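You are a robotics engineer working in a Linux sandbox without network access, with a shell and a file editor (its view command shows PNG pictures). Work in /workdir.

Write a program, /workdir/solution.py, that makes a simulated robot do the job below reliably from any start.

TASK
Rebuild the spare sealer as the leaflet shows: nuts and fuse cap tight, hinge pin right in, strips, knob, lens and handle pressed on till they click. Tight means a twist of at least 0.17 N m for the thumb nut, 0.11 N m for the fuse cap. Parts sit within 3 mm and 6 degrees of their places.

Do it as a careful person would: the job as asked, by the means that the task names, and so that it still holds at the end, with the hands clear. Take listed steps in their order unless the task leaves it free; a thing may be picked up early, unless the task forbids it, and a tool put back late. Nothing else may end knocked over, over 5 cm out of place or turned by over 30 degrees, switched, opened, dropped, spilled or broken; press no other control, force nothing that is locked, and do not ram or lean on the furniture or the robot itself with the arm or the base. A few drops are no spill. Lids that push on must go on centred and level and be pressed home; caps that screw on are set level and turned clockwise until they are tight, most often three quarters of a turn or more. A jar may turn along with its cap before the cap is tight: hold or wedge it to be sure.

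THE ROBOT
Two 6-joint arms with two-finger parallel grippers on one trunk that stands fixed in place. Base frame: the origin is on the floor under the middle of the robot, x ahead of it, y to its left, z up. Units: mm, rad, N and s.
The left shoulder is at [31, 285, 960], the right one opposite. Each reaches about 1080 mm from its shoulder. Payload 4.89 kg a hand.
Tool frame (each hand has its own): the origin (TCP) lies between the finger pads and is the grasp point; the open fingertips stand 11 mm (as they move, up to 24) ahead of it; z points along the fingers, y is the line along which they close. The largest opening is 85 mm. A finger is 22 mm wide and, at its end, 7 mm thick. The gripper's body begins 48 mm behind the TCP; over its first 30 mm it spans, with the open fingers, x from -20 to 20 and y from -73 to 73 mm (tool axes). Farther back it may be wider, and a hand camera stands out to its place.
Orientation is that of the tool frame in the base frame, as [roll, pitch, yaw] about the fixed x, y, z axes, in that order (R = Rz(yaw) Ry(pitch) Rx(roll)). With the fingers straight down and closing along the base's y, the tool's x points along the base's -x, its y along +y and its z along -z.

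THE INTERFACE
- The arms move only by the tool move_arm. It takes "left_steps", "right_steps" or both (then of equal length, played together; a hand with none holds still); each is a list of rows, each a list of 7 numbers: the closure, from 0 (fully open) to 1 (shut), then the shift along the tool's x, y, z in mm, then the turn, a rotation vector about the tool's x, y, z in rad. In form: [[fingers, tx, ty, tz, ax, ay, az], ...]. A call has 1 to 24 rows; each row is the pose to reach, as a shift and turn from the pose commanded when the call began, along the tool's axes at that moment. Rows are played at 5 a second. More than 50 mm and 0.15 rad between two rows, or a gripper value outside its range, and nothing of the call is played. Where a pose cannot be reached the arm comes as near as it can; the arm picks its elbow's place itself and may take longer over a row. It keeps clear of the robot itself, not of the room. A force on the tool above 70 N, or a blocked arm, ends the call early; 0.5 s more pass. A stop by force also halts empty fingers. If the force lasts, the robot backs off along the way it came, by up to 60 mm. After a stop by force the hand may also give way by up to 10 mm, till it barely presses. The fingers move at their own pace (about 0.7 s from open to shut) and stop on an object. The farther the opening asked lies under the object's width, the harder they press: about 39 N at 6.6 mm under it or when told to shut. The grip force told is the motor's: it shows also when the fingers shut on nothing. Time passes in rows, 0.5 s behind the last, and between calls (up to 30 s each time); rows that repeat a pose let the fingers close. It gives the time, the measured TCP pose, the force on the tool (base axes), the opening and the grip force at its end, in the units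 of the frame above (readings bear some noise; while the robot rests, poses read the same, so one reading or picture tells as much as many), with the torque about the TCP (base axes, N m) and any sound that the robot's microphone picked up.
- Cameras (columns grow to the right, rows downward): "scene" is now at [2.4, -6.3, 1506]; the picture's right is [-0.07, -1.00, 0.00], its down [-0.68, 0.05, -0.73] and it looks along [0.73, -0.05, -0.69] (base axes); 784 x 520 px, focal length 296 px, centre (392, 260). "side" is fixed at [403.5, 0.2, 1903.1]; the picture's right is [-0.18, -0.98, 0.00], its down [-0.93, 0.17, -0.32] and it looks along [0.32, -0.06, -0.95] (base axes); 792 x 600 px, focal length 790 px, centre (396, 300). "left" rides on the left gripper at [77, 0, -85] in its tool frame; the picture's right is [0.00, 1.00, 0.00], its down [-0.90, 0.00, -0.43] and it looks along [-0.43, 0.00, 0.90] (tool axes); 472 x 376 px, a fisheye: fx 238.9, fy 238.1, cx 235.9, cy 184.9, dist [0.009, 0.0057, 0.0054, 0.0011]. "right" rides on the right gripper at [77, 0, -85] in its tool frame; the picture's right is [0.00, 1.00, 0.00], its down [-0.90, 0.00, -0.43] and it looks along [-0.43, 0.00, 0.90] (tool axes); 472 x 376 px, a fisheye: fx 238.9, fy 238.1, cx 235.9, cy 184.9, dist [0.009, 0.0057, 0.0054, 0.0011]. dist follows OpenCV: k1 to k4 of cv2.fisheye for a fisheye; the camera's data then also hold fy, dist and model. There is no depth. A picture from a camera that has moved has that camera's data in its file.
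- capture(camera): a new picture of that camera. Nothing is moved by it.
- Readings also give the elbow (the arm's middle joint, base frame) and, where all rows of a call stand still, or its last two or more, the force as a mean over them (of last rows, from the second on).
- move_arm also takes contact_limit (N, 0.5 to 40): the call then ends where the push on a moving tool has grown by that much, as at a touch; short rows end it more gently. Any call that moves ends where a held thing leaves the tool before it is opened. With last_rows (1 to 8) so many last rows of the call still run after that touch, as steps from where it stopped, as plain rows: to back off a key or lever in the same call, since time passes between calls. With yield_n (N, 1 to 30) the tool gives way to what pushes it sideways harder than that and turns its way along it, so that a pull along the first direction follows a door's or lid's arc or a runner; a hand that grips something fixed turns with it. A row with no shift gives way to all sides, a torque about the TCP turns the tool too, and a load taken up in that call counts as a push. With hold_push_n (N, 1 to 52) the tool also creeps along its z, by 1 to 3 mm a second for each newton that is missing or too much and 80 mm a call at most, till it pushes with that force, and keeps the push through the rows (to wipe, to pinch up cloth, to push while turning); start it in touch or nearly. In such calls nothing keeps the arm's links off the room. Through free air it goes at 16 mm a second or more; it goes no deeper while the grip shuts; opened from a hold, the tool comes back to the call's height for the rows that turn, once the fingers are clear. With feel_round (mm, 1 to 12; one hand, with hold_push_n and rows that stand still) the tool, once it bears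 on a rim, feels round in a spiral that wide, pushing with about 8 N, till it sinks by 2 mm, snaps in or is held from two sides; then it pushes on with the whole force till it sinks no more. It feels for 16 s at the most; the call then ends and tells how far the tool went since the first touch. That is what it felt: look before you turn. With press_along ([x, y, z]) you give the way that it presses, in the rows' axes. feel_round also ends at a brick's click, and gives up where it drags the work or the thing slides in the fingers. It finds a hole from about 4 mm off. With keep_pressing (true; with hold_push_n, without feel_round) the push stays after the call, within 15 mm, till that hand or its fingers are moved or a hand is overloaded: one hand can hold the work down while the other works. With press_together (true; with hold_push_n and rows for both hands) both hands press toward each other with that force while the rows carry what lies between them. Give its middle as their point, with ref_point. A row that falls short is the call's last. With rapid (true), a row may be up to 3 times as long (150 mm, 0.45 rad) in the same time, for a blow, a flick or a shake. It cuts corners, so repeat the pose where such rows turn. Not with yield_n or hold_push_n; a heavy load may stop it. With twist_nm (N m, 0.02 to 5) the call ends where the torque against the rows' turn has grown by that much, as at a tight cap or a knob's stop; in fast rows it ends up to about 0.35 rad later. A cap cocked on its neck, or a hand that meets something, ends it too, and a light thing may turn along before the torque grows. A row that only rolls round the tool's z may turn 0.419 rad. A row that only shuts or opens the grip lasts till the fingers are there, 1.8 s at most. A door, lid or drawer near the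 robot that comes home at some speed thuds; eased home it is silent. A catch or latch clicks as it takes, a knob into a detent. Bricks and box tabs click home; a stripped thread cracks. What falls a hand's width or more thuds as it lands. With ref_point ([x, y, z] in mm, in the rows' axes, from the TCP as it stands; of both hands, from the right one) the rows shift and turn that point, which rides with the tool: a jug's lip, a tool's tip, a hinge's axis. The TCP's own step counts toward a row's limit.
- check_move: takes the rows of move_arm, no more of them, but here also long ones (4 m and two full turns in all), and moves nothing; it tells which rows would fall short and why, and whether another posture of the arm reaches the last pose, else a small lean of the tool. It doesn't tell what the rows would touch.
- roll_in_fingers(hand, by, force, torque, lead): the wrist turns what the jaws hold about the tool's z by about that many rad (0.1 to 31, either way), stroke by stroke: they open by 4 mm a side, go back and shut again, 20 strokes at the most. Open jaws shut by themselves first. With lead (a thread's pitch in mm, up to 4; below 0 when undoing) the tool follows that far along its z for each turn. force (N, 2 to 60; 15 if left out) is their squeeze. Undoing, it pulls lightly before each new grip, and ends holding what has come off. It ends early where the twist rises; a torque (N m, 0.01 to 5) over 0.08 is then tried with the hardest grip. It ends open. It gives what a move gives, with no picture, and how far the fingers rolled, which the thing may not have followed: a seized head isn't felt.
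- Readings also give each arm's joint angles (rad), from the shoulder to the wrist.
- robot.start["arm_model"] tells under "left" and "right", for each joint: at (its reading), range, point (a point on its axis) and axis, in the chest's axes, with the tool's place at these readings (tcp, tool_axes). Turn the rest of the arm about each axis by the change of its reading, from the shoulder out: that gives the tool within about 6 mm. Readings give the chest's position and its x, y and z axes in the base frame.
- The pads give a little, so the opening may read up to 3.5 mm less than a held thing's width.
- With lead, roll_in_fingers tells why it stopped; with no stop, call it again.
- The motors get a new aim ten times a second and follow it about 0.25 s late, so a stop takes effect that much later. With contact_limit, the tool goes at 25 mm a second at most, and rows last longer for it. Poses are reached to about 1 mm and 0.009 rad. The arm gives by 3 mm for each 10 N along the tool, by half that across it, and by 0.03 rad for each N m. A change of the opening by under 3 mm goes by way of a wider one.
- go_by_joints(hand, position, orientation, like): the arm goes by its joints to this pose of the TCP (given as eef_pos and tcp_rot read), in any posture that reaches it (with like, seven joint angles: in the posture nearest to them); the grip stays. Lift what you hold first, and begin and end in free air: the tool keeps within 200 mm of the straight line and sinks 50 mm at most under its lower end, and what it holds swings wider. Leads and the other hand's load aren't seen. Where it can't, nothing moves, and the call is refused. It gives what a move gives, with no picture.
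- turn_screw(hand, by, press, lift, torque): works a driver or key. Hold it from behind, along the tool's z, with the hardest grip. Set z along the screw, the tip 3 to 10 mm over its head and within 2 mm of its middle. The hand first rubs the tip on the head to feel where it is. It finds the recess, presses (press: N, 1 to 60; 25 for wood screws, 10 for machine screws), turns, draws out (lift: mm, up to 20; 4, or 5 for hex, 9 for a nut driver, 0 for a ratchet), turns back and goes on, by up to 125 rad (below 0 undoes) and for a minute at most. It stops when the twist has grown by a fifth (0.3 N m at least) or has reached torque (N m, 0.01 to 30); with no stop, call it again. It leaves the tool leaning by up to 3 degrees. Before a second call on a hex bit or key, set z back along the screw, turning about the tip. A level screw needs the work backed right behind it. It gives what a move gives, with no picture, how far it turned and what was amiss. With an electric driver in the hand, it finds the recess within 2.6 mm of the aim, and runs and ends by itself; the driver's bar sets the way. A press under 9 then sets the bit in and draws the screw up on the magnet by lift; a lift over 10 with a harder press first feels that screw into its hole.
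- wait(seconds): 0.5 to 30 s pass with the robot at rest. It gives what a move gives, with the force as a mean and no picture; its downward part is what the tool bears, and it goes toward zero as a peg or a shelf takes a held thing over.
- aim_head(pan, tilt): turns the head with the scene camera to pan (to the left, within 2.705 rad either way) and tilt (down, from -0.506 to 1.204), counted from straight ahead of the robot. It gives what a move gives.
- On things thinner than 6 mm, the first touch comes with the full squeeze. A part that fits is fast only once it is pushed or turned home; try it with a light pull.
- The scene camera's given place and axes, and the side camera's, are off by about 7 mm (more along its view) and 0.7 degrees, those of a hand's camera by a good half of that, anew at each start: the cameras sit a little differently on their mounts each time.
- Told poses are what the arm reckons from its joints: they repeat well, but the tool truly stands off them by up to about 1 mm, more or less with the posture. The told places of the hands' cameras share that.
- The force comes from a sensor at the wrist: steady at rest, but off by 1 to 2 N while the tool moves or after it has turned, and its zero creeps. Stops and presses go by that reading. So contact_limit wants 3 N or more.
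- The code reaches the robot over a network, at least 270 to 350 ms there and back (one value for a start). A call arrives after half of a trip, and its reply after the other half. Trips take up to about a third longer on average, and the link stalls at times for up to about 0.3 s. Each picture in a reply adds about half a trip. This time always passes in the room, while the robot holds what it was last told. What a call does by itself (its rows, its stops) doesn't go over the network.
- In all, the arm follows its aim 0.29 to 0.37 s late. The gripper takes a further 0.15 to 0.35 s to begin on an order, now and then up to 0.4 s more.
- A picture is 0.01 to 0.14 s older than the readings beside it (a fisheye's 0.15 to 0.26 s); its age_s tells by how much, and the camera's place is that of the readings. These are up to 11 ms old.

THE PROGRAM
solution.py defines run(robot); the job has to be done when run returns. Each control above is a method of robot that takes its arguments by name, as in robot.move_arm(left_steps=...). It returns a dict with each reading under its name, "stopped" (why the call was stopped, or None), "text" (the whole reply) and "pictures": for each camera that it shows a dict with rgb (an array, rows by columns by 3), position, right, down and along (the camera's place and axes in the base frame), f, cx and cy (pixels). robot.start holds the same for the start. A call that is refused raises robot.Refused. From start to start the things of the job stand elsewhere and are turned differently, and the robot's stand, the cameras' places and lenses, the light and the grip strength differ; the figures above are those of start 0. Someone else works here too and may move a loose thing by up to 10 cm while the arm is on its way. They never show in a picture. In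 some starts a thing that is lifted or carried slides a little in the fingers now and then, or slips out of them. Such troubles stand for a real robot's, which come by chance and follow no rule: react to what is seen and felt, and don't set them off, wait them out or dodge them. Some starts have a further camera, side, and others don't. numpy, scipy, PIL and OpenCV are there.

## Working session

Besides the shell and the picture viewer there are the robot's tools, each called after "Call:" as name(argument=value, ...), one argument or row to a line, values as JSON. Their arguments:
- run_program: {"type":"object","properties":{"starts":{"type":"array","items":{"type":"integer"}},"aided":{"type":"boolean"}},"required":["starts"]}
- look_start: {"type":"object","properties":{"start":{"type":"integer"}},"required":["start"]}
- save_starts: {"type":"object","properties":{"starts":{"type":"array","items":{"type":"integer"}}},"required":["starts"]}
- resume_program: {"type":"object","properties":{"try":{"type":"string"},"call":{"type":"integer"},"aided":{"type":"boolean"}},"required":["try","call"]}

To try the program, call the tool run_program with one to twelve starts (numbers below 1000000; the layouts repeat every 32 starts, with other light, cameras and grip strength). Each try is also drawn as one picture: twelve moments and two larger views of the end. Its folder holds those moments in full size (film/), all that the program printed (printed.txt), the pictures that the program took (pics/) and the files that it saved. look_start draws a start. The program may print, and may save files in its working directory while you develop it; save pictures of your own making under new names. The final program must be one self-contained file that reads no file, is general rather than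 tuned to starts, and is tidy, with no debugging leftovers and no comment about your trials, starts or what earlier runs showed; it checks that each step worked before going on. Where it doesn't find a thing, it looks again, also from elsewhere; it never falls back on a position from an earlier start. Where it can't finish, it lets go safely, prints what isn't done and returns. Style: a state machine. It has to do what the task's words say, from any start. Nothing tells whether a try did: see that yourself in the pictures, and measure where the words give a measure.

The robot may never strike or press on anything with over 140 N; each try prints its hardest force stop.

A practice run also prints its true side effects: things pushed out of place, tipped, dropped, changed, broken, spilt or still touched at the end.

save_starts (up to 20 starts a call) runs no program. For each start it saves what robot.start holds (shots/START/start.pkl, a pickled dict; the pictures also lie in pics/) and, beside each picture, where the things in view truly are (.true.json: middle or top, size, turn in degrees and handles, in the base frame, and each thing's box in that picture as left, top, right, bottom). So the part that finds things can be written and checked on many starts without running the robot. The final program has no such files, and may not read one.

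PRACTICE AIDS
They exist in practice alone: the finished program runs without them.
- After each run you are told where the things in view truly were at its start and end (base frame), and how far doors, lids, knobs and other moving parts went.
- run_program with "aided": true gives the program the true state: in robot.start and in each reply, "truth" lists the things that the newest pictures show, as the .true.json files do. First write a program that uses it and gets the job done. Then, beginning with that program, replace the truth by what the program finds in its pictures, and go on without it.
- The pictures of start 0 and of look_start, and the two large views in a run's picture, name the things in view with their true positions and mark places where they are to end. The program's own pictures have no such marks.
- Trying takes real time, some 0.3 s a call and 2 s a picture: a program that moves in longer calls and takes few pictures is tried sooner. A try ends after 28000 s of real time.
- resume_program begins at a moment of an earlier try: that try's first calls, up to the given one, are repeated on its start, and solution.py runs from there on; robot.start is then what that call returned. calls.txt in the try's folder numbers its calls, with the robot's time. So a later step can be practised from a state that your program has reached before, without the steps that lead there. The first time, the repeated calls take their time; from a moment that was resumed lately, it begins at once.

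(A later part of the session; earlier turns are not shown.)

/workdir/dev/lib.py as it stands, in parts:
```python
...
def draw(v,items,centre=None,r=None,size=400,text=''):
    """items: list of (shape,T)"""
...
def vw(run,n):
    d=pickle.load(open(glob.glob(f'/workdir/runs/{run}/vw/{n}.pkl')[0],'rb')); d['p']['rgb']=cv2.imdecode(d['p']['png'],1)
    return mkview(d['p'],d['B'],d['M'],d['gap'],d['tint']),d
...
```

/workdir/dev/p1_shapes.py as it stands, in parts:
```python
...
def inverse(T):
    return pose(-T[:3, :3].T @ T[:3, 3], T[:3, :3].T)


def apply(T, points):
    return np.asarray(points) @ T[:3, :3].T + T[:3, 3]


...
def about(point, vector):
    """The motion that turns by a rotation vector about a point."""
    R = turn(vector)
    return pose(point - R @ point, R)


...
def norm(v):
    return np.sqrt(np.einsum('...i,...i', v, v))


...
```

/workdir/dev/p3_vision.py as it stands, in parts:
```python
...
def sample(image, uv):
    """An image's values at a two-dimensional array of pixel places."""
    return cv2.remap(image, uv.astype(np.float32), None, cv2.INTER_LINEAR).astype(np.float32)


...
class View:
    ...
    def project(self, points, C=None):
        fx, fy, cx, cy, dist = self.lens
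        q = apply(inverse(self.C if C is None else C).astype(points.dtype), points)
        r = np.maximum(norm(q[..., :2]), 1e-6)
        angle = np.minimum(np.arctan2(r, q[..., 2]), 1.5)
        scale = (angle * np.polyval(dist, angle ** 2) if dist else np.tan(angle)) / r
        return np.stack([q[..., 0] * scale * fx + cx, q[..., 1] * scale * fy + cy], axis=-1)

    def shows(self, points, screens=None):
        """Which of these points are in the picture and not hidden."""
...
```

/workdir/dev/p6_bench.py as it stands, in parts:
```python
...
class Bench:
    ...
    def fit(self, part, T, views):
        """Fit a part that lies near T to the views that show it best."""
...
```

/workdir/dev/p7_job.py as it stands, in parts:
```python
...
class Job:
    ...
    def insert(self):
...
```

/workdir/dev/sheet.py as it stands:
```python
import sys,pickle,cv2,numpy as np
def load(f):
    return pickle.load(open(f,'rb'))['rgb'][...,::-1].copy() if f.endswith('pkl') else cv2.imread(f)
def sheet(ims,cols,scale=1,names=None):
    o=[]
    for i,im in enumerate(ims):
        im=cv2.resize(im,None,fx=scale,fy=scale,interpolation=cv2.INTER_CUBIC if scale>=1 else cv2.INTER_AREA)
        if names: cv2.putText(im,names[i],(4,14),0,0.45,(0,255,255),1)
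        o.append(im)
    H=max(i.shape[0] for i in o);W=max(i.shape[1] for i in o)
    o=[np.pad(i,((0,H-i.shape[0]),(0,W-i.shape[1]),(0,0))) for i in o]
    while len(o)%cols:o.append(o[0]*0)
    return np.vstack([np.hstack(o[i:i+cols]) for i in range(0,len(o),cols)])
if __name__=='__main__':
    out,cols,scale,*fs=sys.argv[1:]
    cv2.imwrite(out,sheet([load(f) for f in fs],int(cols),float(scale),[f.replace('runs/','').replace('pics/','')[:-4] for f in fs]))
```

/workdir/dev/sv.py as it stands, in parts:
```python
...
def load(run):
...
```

Call:
run_program(
  starts=[0,1,8],
  aided=true,
)

```text
start 0: the program ran to its end; ended at 125 s after 71 calls; force stops 0; side effects: none; picture: runs/013_start0/film.png
truly, at the start (base frame, mm): ceramic bush middle [885.0, -496.0, 747.0], turned -21.0 degrees; ceramic bush middle [875.0, -335.0, 747.0], turned -55.0 degrees; insulating bar middle [769.0, -331.0, 749.0], turned -101.0 degrees; heating element middle [694.0, -111.0, 757.0], turned -88.0 degrees; glass cloth cover middle [837.0, 164.0, 749.0], turned 5.0 degrees; timer module middle [783.0, 271.0, 757.0], turned 180.0 degrees; cartridge fuse middle [675.0, -366.0, 759.0], turned -90.0 degrees; rubber buffer middle [838.0, -371.0, 761.0], turned 0.0 degrees; spare sealer arm middle [650.0, -112.0, 776.0], turned -90.0 degrees; hinge pin middle [661.0, -440.0, 756.0], turned -87.0 degrees; thumb nut middle [1060.0, -359.0, 746.0], turned 96.0 degrees; thumb nut middle [876.0, -446.0, 746.0], turned -41.0 degrees; clamp strip middle [840.0, 225.0, 753.0], turned 0.0 degrees; clamp strip middle [974.0, 323.0, 753.0], turned -26.0 degrees; timer knob middle [721.0, -493.0, 749.0], turned 157.0 degrees; fuse cap middle [815.0, -497.0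, 754.0], turned 40.0 degrees
truly, at the end (base frame, mm): ceramic bush middle [885.0, -496.0, 747.0], turned -21.0 degrees; ceramic bush middle [875.0, -335.0, 747.0], turned -55.0 degrees; insulating bar middle [769.0, -331.0, 749.0], turned -101.0 degrees; heating element middle [694.0, -111.0, 757.0], turned -88.0 degrees; glass cloth cover middle [837.0, 164.0, 749.0], turned 5.0 degrees; timer module middle [783.0, 271.0, 757.0], turned 180.0 degrees; cartridge fuse middle [675.0, -366.0, 759.0], turned -90.0 degrees; rubber buffer middle [838.0, -371.0, 761.0], turned 0.0 degrees; spare sealer arm middle [650.0, -112.0, 776.0], turned -90.0 degrees; hinge pin middle [661.0, -440.0, 756.0], turned -87.0 degrees; thumb nut middle [1060.0, -359.0, 746.0], turned 96.0 degrees; thumb nut middle [876.0, -446.0, 746.0], turned -41.0 degrees; clamp strip middle [840.0, 225.0, 753.0], turned 0.0 degrees; clamp strip middle [974.0, 323.0, 753.0], turned -26.0 degrees; timer knob middle [721.0, -493.0, 749.0], turned 157.0 degrees; fuse cap middle [815.0, -497.0, 754.0], turned 40.0 degrees

start 1: the program ran to its end; ended at 40 s after 21 calls; force stops 0; side effects: none; picture: runs/013_start1/film.png
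truly, at the start (base frame, mm): ceramic bush middle [824.0, -580.0, 747.0], turned 149.0 degrees; ceramic bush middle [682.0, -534.0, 747.0], turned -72.0 degrees; insulating bar middle [762.0, -123.0, 747.0], turned -88.0 degrees; heating element middle [710.0, -200.0, 761.0], turned -86.0 degrees; glass cloth cover middle [887.0, 93.0, 749.0], turned -163.0 degrees; timer module middle [740.0, 93.0, 757.0], turned 29.0 degrees; cartridge fuse middle [742.0, -449.0, 759.0], turned 44.0 degrees; rubber buffer middle [987.0, -319.0, 761.0], turned -79.0 degrees; spare sealer arm middle [650.0, -162.0, 776.0], turned -90.0 degrees; hinge pin middle [656.0, -454.0, 749.0], turned -93.0 degrees; thumb nut middle [828.0, -384.0, 746.0], turned -92.0 degrees; thumb nut middle [814.0, -433.0, 746.0], turned 110.0 degrees; clamp strip middle [840.0, 193.0, 753.0], turned 13.0 degrees; clamp strip middle [752.0, 274.0, 753.0], turned 171.0 degrees; timer knob middle [830.0, -495.0, 749.0], turned -105.0 degrees; fuse cap middle [941.0, -499.0, 754.0], turned -115.0 degrees
truly, at the end (base frame, mm): ceramic bush middle [824.0, -580.0, 747.0], turned 149.0 degrees; ceramic bush middle [682.0, -534.0, 747.0], turned -72.0 degrees; insulating bar middle [774.0, -122.0, 747.0], turned -88.0 degrees; heating element middle [710.0, -200.0, 761.0], turned -86.0 degrees; glass cloth cover middle [887.0, 93.0, 749.0], turned -163.0 degrees; timer module middle [740.0, 93.0, 757.0], turned 29.0 degrees; cartridge fuse middle [742.0, -449.0, 759.0], turned 44.0 degrees; rubber buffer middle [987.0, -319.0, 761.0], turned -79.0 degrees; spare sealer arm middle [650.0, -162.0, 776.0], turned -90.0 degrees; hinge pin middle [656.0, -454.0, 749.0], turned -93.0 degrees; thumb nut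 middle [828.0, -384.0, 746.0], turned -92.0 degrees; thumb nut middle [814.0, -433.0, 746.0], turned 110.0 degrees; clamp strip middle [840.0, 193.0, 753.0], turned 13.0 degrees; clamp strip middle [752.0, 274.0, 753.0], turned 171.0 degrees; timer knob middle [830.0, -495.0, 749.0], turned -105.0 degrees; fuse cap middle [941.0, -499.0, 754.0], turned -115.0 degrees

start 8: the program ran to its end; ended at 96 s after 49 calls; force stops 0; side effects: none; picture: runs/013_start8/film.png
truly, at the start (base frame, mm): ceramic bush middle [784.0, -241.0, 747.0], turned -84.0 degrees; ceramic bush middle [776.0, -384.0, 747.0], turned -77.0 degrees; insulating bar middle [986.0, -267.0, 747.0], turned 87.0 degrees; heating element middle [690.0, -140.0, 749.0], turned -90.0 degrees; glass cloth cover middle [879.0, 96.0, 749.0], turned 170.0 degrees; timer module middle [649.0, 284.0, 757.0], turned -2.0 degrees; cartridge fuse middle [727.0, -406.0, 759.0], turned 179.0 degrees; rubber buffer middle [752.0, -509.0, 761.0], turned -2.0 degrees; spare sealer arm middle [650.0, -161.0, 776.0], turned -90.0 degrees; hinge pin middle [609.0, -449.0, 746.0], turned 164.0 degrees; thumb nut middle [874.0, -393.0, 746.0], turned 11.0 degrees; thumb nut middle [941.0, -560.0, 746.0], turned -118.0 degrees; clamp strip middle [884.0, 185.0, 753.0], turned -3.0 degrees; clamp strip middle [783.0, 262.0, 753.0], turned -4.0 degrees; timer knob middle [788.0, -614.0, 749.0], turned 62.0 degrees; fuse cap middle [881.0, -489.0, 754.0], turned 36.0 degrees
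truly, at the end (base frame, mm): ceramic bush middle [784.0, -241.0, 747.0], turned -84.0 degrees; ceramic bush middle [776.0, -384.0, 747.0], turned -77.0 degrees; insulating bar middle [986.0, -267.0, 747.0], turned 87.0 degrees; heating element middle [688.0, -140.0, 749.0], turned -90.0 degrees; glass cloth cover middle [879.0, 96.0, 749.0], turned 170.0 degrees; timer module middle [649.0, 284.0, 757.0], turned -2.0 degrees; cartridge fuse middle [727.0, -406.0, 759.0], turned 179.0 degrees; rubber buffer middle [752.0, -509.0, 761.0], turned -2.0 degrees; spare sealer arm middle [638.0, -162.0, 776.0], turned -87.0 degrees; hinge pin middle [609.0, -449.0, 746.0], turned 164.0 degrees; thumb nut middle [874.0, -393.0, 746.0], turned 11.0 degrees; thumb nut middle [941.0, -560.0, 746.0], turned -118.0 degrees; clamp strip middle [884.0, 185.0, 753.0], turned -3.0 degrees; clamp strip middle [783.0, 262.0, 753.0], turned -4.0 degrees; timer knob middle [788.0, -614.0, 749.0], turned 62.0 degrees; fuse cap middle [881.0, -489.0, 754.0], turned 36.0 degrees
```

```bash
cd /workdir && grep PROFILE runs/013_start0/log.txt | awk '{printf "%s/%s:%.1f ", $2,$3,$4}'; echo; cat runs/013_start1/log.txt | tr -s ' ' | cut -c1-110 | tail -19;  cat runs/013_start8/log.txt | tr -s ' ' | sed 's/the force on the tool.*/TOUCH/' | cut -c1-110 | grep -v "^STOP" | awk 'NR>3' | grep -v "g 1[24].* 0.[0-9] $" | head -40
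```

```text
20/3:8.8 20/6:8.0 20/10:15.2 20/14:15.4 20/18:15.3 20/22:15.4 20/26:15.2 20/30:15.8 20/34:17.1 20/38:18.5 20/41:22.4 50/3:8.7 50/6:12.8 50/10:15.2 50/14:15.3 50/18:15.3 50/22:15.5 50/26:15.3 50/30:15.5 50/34:16.2 50/38:16.7 50/41:21.6 
 #3 t13 r12 conta5 > [-100.6 37. 45.9] F -0.1 0.0 0.5 M 0.03 -0.02 0.0 g 0.0 22.6 
STOP stopped in row 7 (right hand): the force on the tool changed by as much as was asked; the commanded pose 
 #4 t15 r11 conta3 > [-100.4 37.2 37.8] F -0.4 -0.2 0.3 M 0.02 -0.04 0.02 g 0.0 18.7 row 7: the force on the t
 #5 t16 r1 > [-100.4 37.2 37.8] F -0.7 -0.1 1.9 M -0.01 -0.09 0.01 g 0.0 18.4 
 #6 t19 r7 > [-88.7 37.6 37.8] F -1.2 0.3 1.9 M -0.04 -0.09 0.01 g 0.0 18.1 
 #7 t20 r3 > [-88.9 37.4 86.4] F -0.3 -0.1 -0.9 M 0.0 -0.07 0.01 g 0.0 22.4 
TRUE insulating bar [(array([-90.3, 37. , 7. ]), -88.0, 0)]
 #8 t24 r9 conta5 > [-90.3 36.7 45.4] F 0.5 0.5 0.7 M -0.1 0.07 0.02 g 0.0 22.7 
 #9 t26 r11 conta3 > [-90.4 36.8 37.8] F -0.4 -0.3 0.9 M 0.06 -0.01 0.02 g 0.0 22.3 row 7: the force on the to
 #10 t27 r1 > [-90.3 36.9 37.7] F -1.0 -0.3 4.4 M 0.01 0.03 0.0 g 0.0 17.6 
 #11 t28 r4 > [-96.6 36.6 37.8] F 1.5 -0.2 4.3 M 0.08 -0.03 0.01 g 0.0 18.3 
 #12 t30 r3 > [-97.4 36.7 85.5] F -0.5 -0.3 -0.8 M 0.07 -0.07 -0.02 g 0.0 22.5 
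TRUE insulating bar [(array([-96.3, 37. , 7. ]), -88.0, 0)]
 #13 t33 r9 conta5 > [-96.7 37. 44.9] F 0.1 0.0 0.6 M -0.02 0.02 0.02 g 0.0 22.7 
 #14 t35 r11 conta3 > [-96.7 37. 37.6] F -0.3 0.2 0.6 M -0.03 -0.01 -0.01 g 0.0 22.3 row 6: the force on the t
 #15 t36 r1 > [-96.7 37.1 37.5] F -2.3 -1.1 8.2 M 0.03 0.05 -0.02 g 0.0 18.1 
 #16 t38 r4 > [-89.7 37.8 37.8] F -3.5 0.1 9.8 M -0.03 0.03 -0.02 g 0.0 17.5 
 #17 t40 r3 > [-88.9 37.4 83.1] F 0.4 0.2 -1.2 M -0.03 0.05 -0.03 g 0.0 22.8 
TRUE insulating bar [(array([-89.3, 38. , 7. ]), -88.0, 0)]
 #4 t15 r11 conta4 > [-172.8 20.6 35.8] F 0.2 0.3 0.6 M -0.03 -0.02 0.0 g 14.3 0.1 row 7: TOUCH
 #6 t18 r1 > [-172.9 20.6 36. ] F -0.1 0.2 -0.1 M -0.02 -0.02 0.01 g 0.0 20.2 
 #7 t20 r6 > [-173.1 20.3 60.9] F -0.4 0.2 -0.6 M -0.03 -0.06 0.0 g 0.0 20.3 
TRUE heating element [(array([-173.3, 20. , 9. ]), -90.0, 0)]
 #8 t25 r16 conta3 > [-172.9 19.6 31.9] F 0.3 0.2 1.2 M -0.03 0.04 0.01 g 0.0 19.9 row 16: TOUCH
 #9 t27 r1 > [-172.7 20. 32.6] F 0.9 0.3 3.0 M -0.01 0.07 0.03 g 11.7 0.1 
TRUE heating element [(array([-173.3, 20. , 9. ]), -90.0, 0)]
TRUE heating element [(array([-173.3, 20. , 9. ]), -90.0, 0)]
 #13 t38 r10 conta4 > [-172.7 20.2 32.9] F 0.7 0.0 0.3 M -0.01 0.06 -0.02 g 14.1 0.0 row 8: TOUCH
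 #15 t40 r1 > [-172.9 20.4 31.9] F 0.0 -0.2 0.0 M 0.04 -0.01 0.0 g 0.0 22.3 
 #16 t43 r6 > [-173. 20.6 57.2] F -0.2 0.0 -0.4 M -0.01 -0.03 -0.02 g 0.0 21.9 
TRUE heating element [(array([-173.3, 20. , 9. ]), -90.0, 0)]
 #17 t47 r16 conta3 > [-172.3 20.4 30.8] F 0.1 0.0 1.3 M -0.02 0.05 0.01 g 0.0 18.4 row 16: TOUCH
 #18 t49 r1 > [-172.1 20.5 31.3] F 1.8 -0.1 2.6 M 0.02 0.15 0.0 g 11.7 0.1 
TRUE heating element [(array([-174.3, 20. , 9. ]), -90.0, 0)]
TRUE heating element [(array([-174.3, 20. , 9. ]), -90.0, 0)]
 #22 t60 r11 conta4 > [-173.3 20.3 32.7] F 0.2 0.0 0.6 M -0.01 0.01 0.01 g 13.6 0.0 row 9: TOUCH
 #24 t63 r1 > [-174.2 19.9 33.5] F 0.0 0.1 0.0 M -0.01 0.0 -0.01 g 0.0 23.2 
 #25 t65 r6 > [-174.5 19.8 58.3] F 0.0 0.0 -1.1 M 0.01 0.0 -0.04 g 0.0 22.2 
TRUE heating element [(array([-174.3, 20. , 9. ]), -90.0, 0)]
 #26 t70 r16 conta3 > [-173.8 20.1 30.8] F 0.3 -0.4 1.3 M 0.02 0.07 0.02 g 0.0 17.8 row 16: TOUCH
 #27 t71 r1 > [-173.7 20.2 31.3] F 1.1 -0.1 2.0 M 0.01 0.1 0.01 g 11.7 0.1 
TRUE heating element [(array([-175.3, 20. , 9. ]), -90.0, 0)]
TRUE heating element [(array([-175.3, 20. , 9. ]), -90.0, 0)]
 #31 t82 r11 conta4 > [-175.1 22.8 32.9] F -0.4 0.1 0.9 M 0.02 -0.02 0.01 g 14.1 0.2 row 9: TOUCH
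 #33 t85 r1 > [-175. 22.8 33. ] F -0.1 -0.3 0.2 M 0.06 -0.03 0.0 g 0.0 21.9 
 #34 t87 r6 > [-175. 23.1 57.7] F -0.3 0.3 -0.6 M -0.06 -0.04 -0.01 g 0.0 22.0 
TRUE heating element [(array([-175.3, 20. , 9. ]), -90.0, 0)]
 #35 t92 r16 conta3 > [-175. 22.9 32.1] F 0.4 -0.4 1.4 M 0.07 0.02 0.02 g 0.0 18.3 row 16: TOUCH
TRUE heating element [(array([-175.3, 20. , 9. ]), -90.0, 0)]
```

```bash
cd /workdir/dev && cat >> lib.py <<'E'
def run_views(run,lo=0,hi=10**6,state=None):
    out=[]
    for n in sorted(int(f.split('/')[-1][:-4]) for f in glob.glob(f'/workdir/runs/{run}/vw/*.pkl')):
        if lo<=n<=hi and (state is None or pickle.load(open(glob.glob(f'/workdir/runs/{run}/vw/{n}.pkl')[0],'rb'))['state']==state):
            v,d=vw(run,n); v.n=n; v.d=d; out.append(v)
    return out
def run_bench(run,n=None):
    ns=sorted(int(f.split('/')[-1][:-4]) for f in glob.glob(f'/workdir/runs/{run}/st/*.pkl')); n=ns[0] if n is None else max(k for k in ns if k<=n)
    d=pickle.load(open(glob.glob(f'/workdir/runs/{run}/st/{n}.pkl')[0],'rb')); b=Bench(d['L']); b.clutter=cv2.imdecode(d['clutter'],-1).astype(np.int16)
    for p,(T,f) in zip(b.parts,d['parts']): p.T,p.fitted=T,f
    return b,d
def run_survey(run):
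    b,d=run_bench(run); H={h[0]:h for h in d['hands']}; vs=run_views(run,0,60,'calibrate')
    for v in vs: h=H[v.d['hand']]; v.C=inverse(h[1])@v.told@h[2]
    return b,vs
E
cat > /tmp/t14.py <<'E'
import sys; sys.path.insert(0,'/workdir/dev')
from lib import *
W=pickle.load(open('/workdir/dev/worlds.pkl','rb')); ims=[]
for s,i in((0,9),(3,9),(2,16)):
    b,vs=run_survey(f'012_start{s}'); p=b.parts[i]; T=W[s][0][i]
    if i==16: T=max([T,about(apply(T,p.kind.shape.middle),Z*np.pi)@T],key=lambda T:b.fit(p,T,vs).support)
    m=b.fit(p,T,vs); c=apply(m.T,p.kind.shape.middle); print(s,m.support,c,apply(T,p.kind.shape.middle))
    for v in sorted([v for v in vs if v.shows(c[None])[0]],key=lambda v:norm(v.C[:3,3]-c))[:4]:
        ims.append(draw(v,[(p.kind.shape,m.T)],size=190)); rgb=v.rgb; v.rgb=np.dstack([v.likeness[k] for k in(('orange','brass','brown') if i==9 else('metal','table','black'))]); ims.append(draw(v,[(p.kind.shape,m.T)],size=190)); v.rgb=rgb
        if i==9: print('  ',[(sample(v.rgb,v.project(c+Z*z)[None,None])[0,0]/v.table).round(2) for z in(21,5,-10)])
cv2.imwrite('/workdir/v/a.png',sheet(ims,8))
E
python3 /tmp/t14.py
```

```text
0 0.48376047818819523 [ -24.96 -260.02   21.  ] [ -25.06 -260.2    21.  ]
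   [array([1.67, 1.24, 0.62], dtype=float32), array([1.23, 0.62, 0.26], dtype=float32), array([0.96, 0.5 , 0.22], dtype=float32)]
   [array([1.5 , 1.11, 0.58], dtype=float32), array([1.07, 0.54, 0.23], dtype=float32), array([0.81, 0.43, 0.19], dtype=float32)]
   [array([1.92, 1.22, 0.64], dtype=float32), array([0.96, 0.49, 0.21], dtype=float32), array([0.78, 0.41, 0.19], dtype=float32)]
   [array([1.54, 1.12, 0.59], dtype=float32), array([0.84, 0.44, 0.2 ], dtype=float32), array([0.65, 0.35, 0.17], dtype=float32)]
3 0.37879145008434817 [-106.21 -484.2    21.  ] [-105.3 -485.    21. ]
   [array([1.61, 1.03, 0.55], dtype=float32), array([1.61, 1.03, 0.56], dtype=float32), array([1.61, 1.03, 0.54], dtype=float32)]
   [array([1.5 , 1.11, 0.68], dtype=float32), array([1.09, 0.55, 0.23], dtype=float32), array([0.87, 0.44, 0.19], dtype=float32)]
   [array([1.53, 1.1 , 0.73], dtype=float32), array([1.49, 0.81, 0.33], dtype=float32), array([1.23, 0.65, 0.27], dtype=float32)]
   [array([1.68, 1.19, 0.81], dtype=float32), array([1.17, 0.61, 0.26], dtype=float32), array([0.91, 0.47, 0.2 ], dtype=float32)]
2 0.5506276517421389 [-113.16 -360.81    5.36] [-113.3 -361.     6. ]
```

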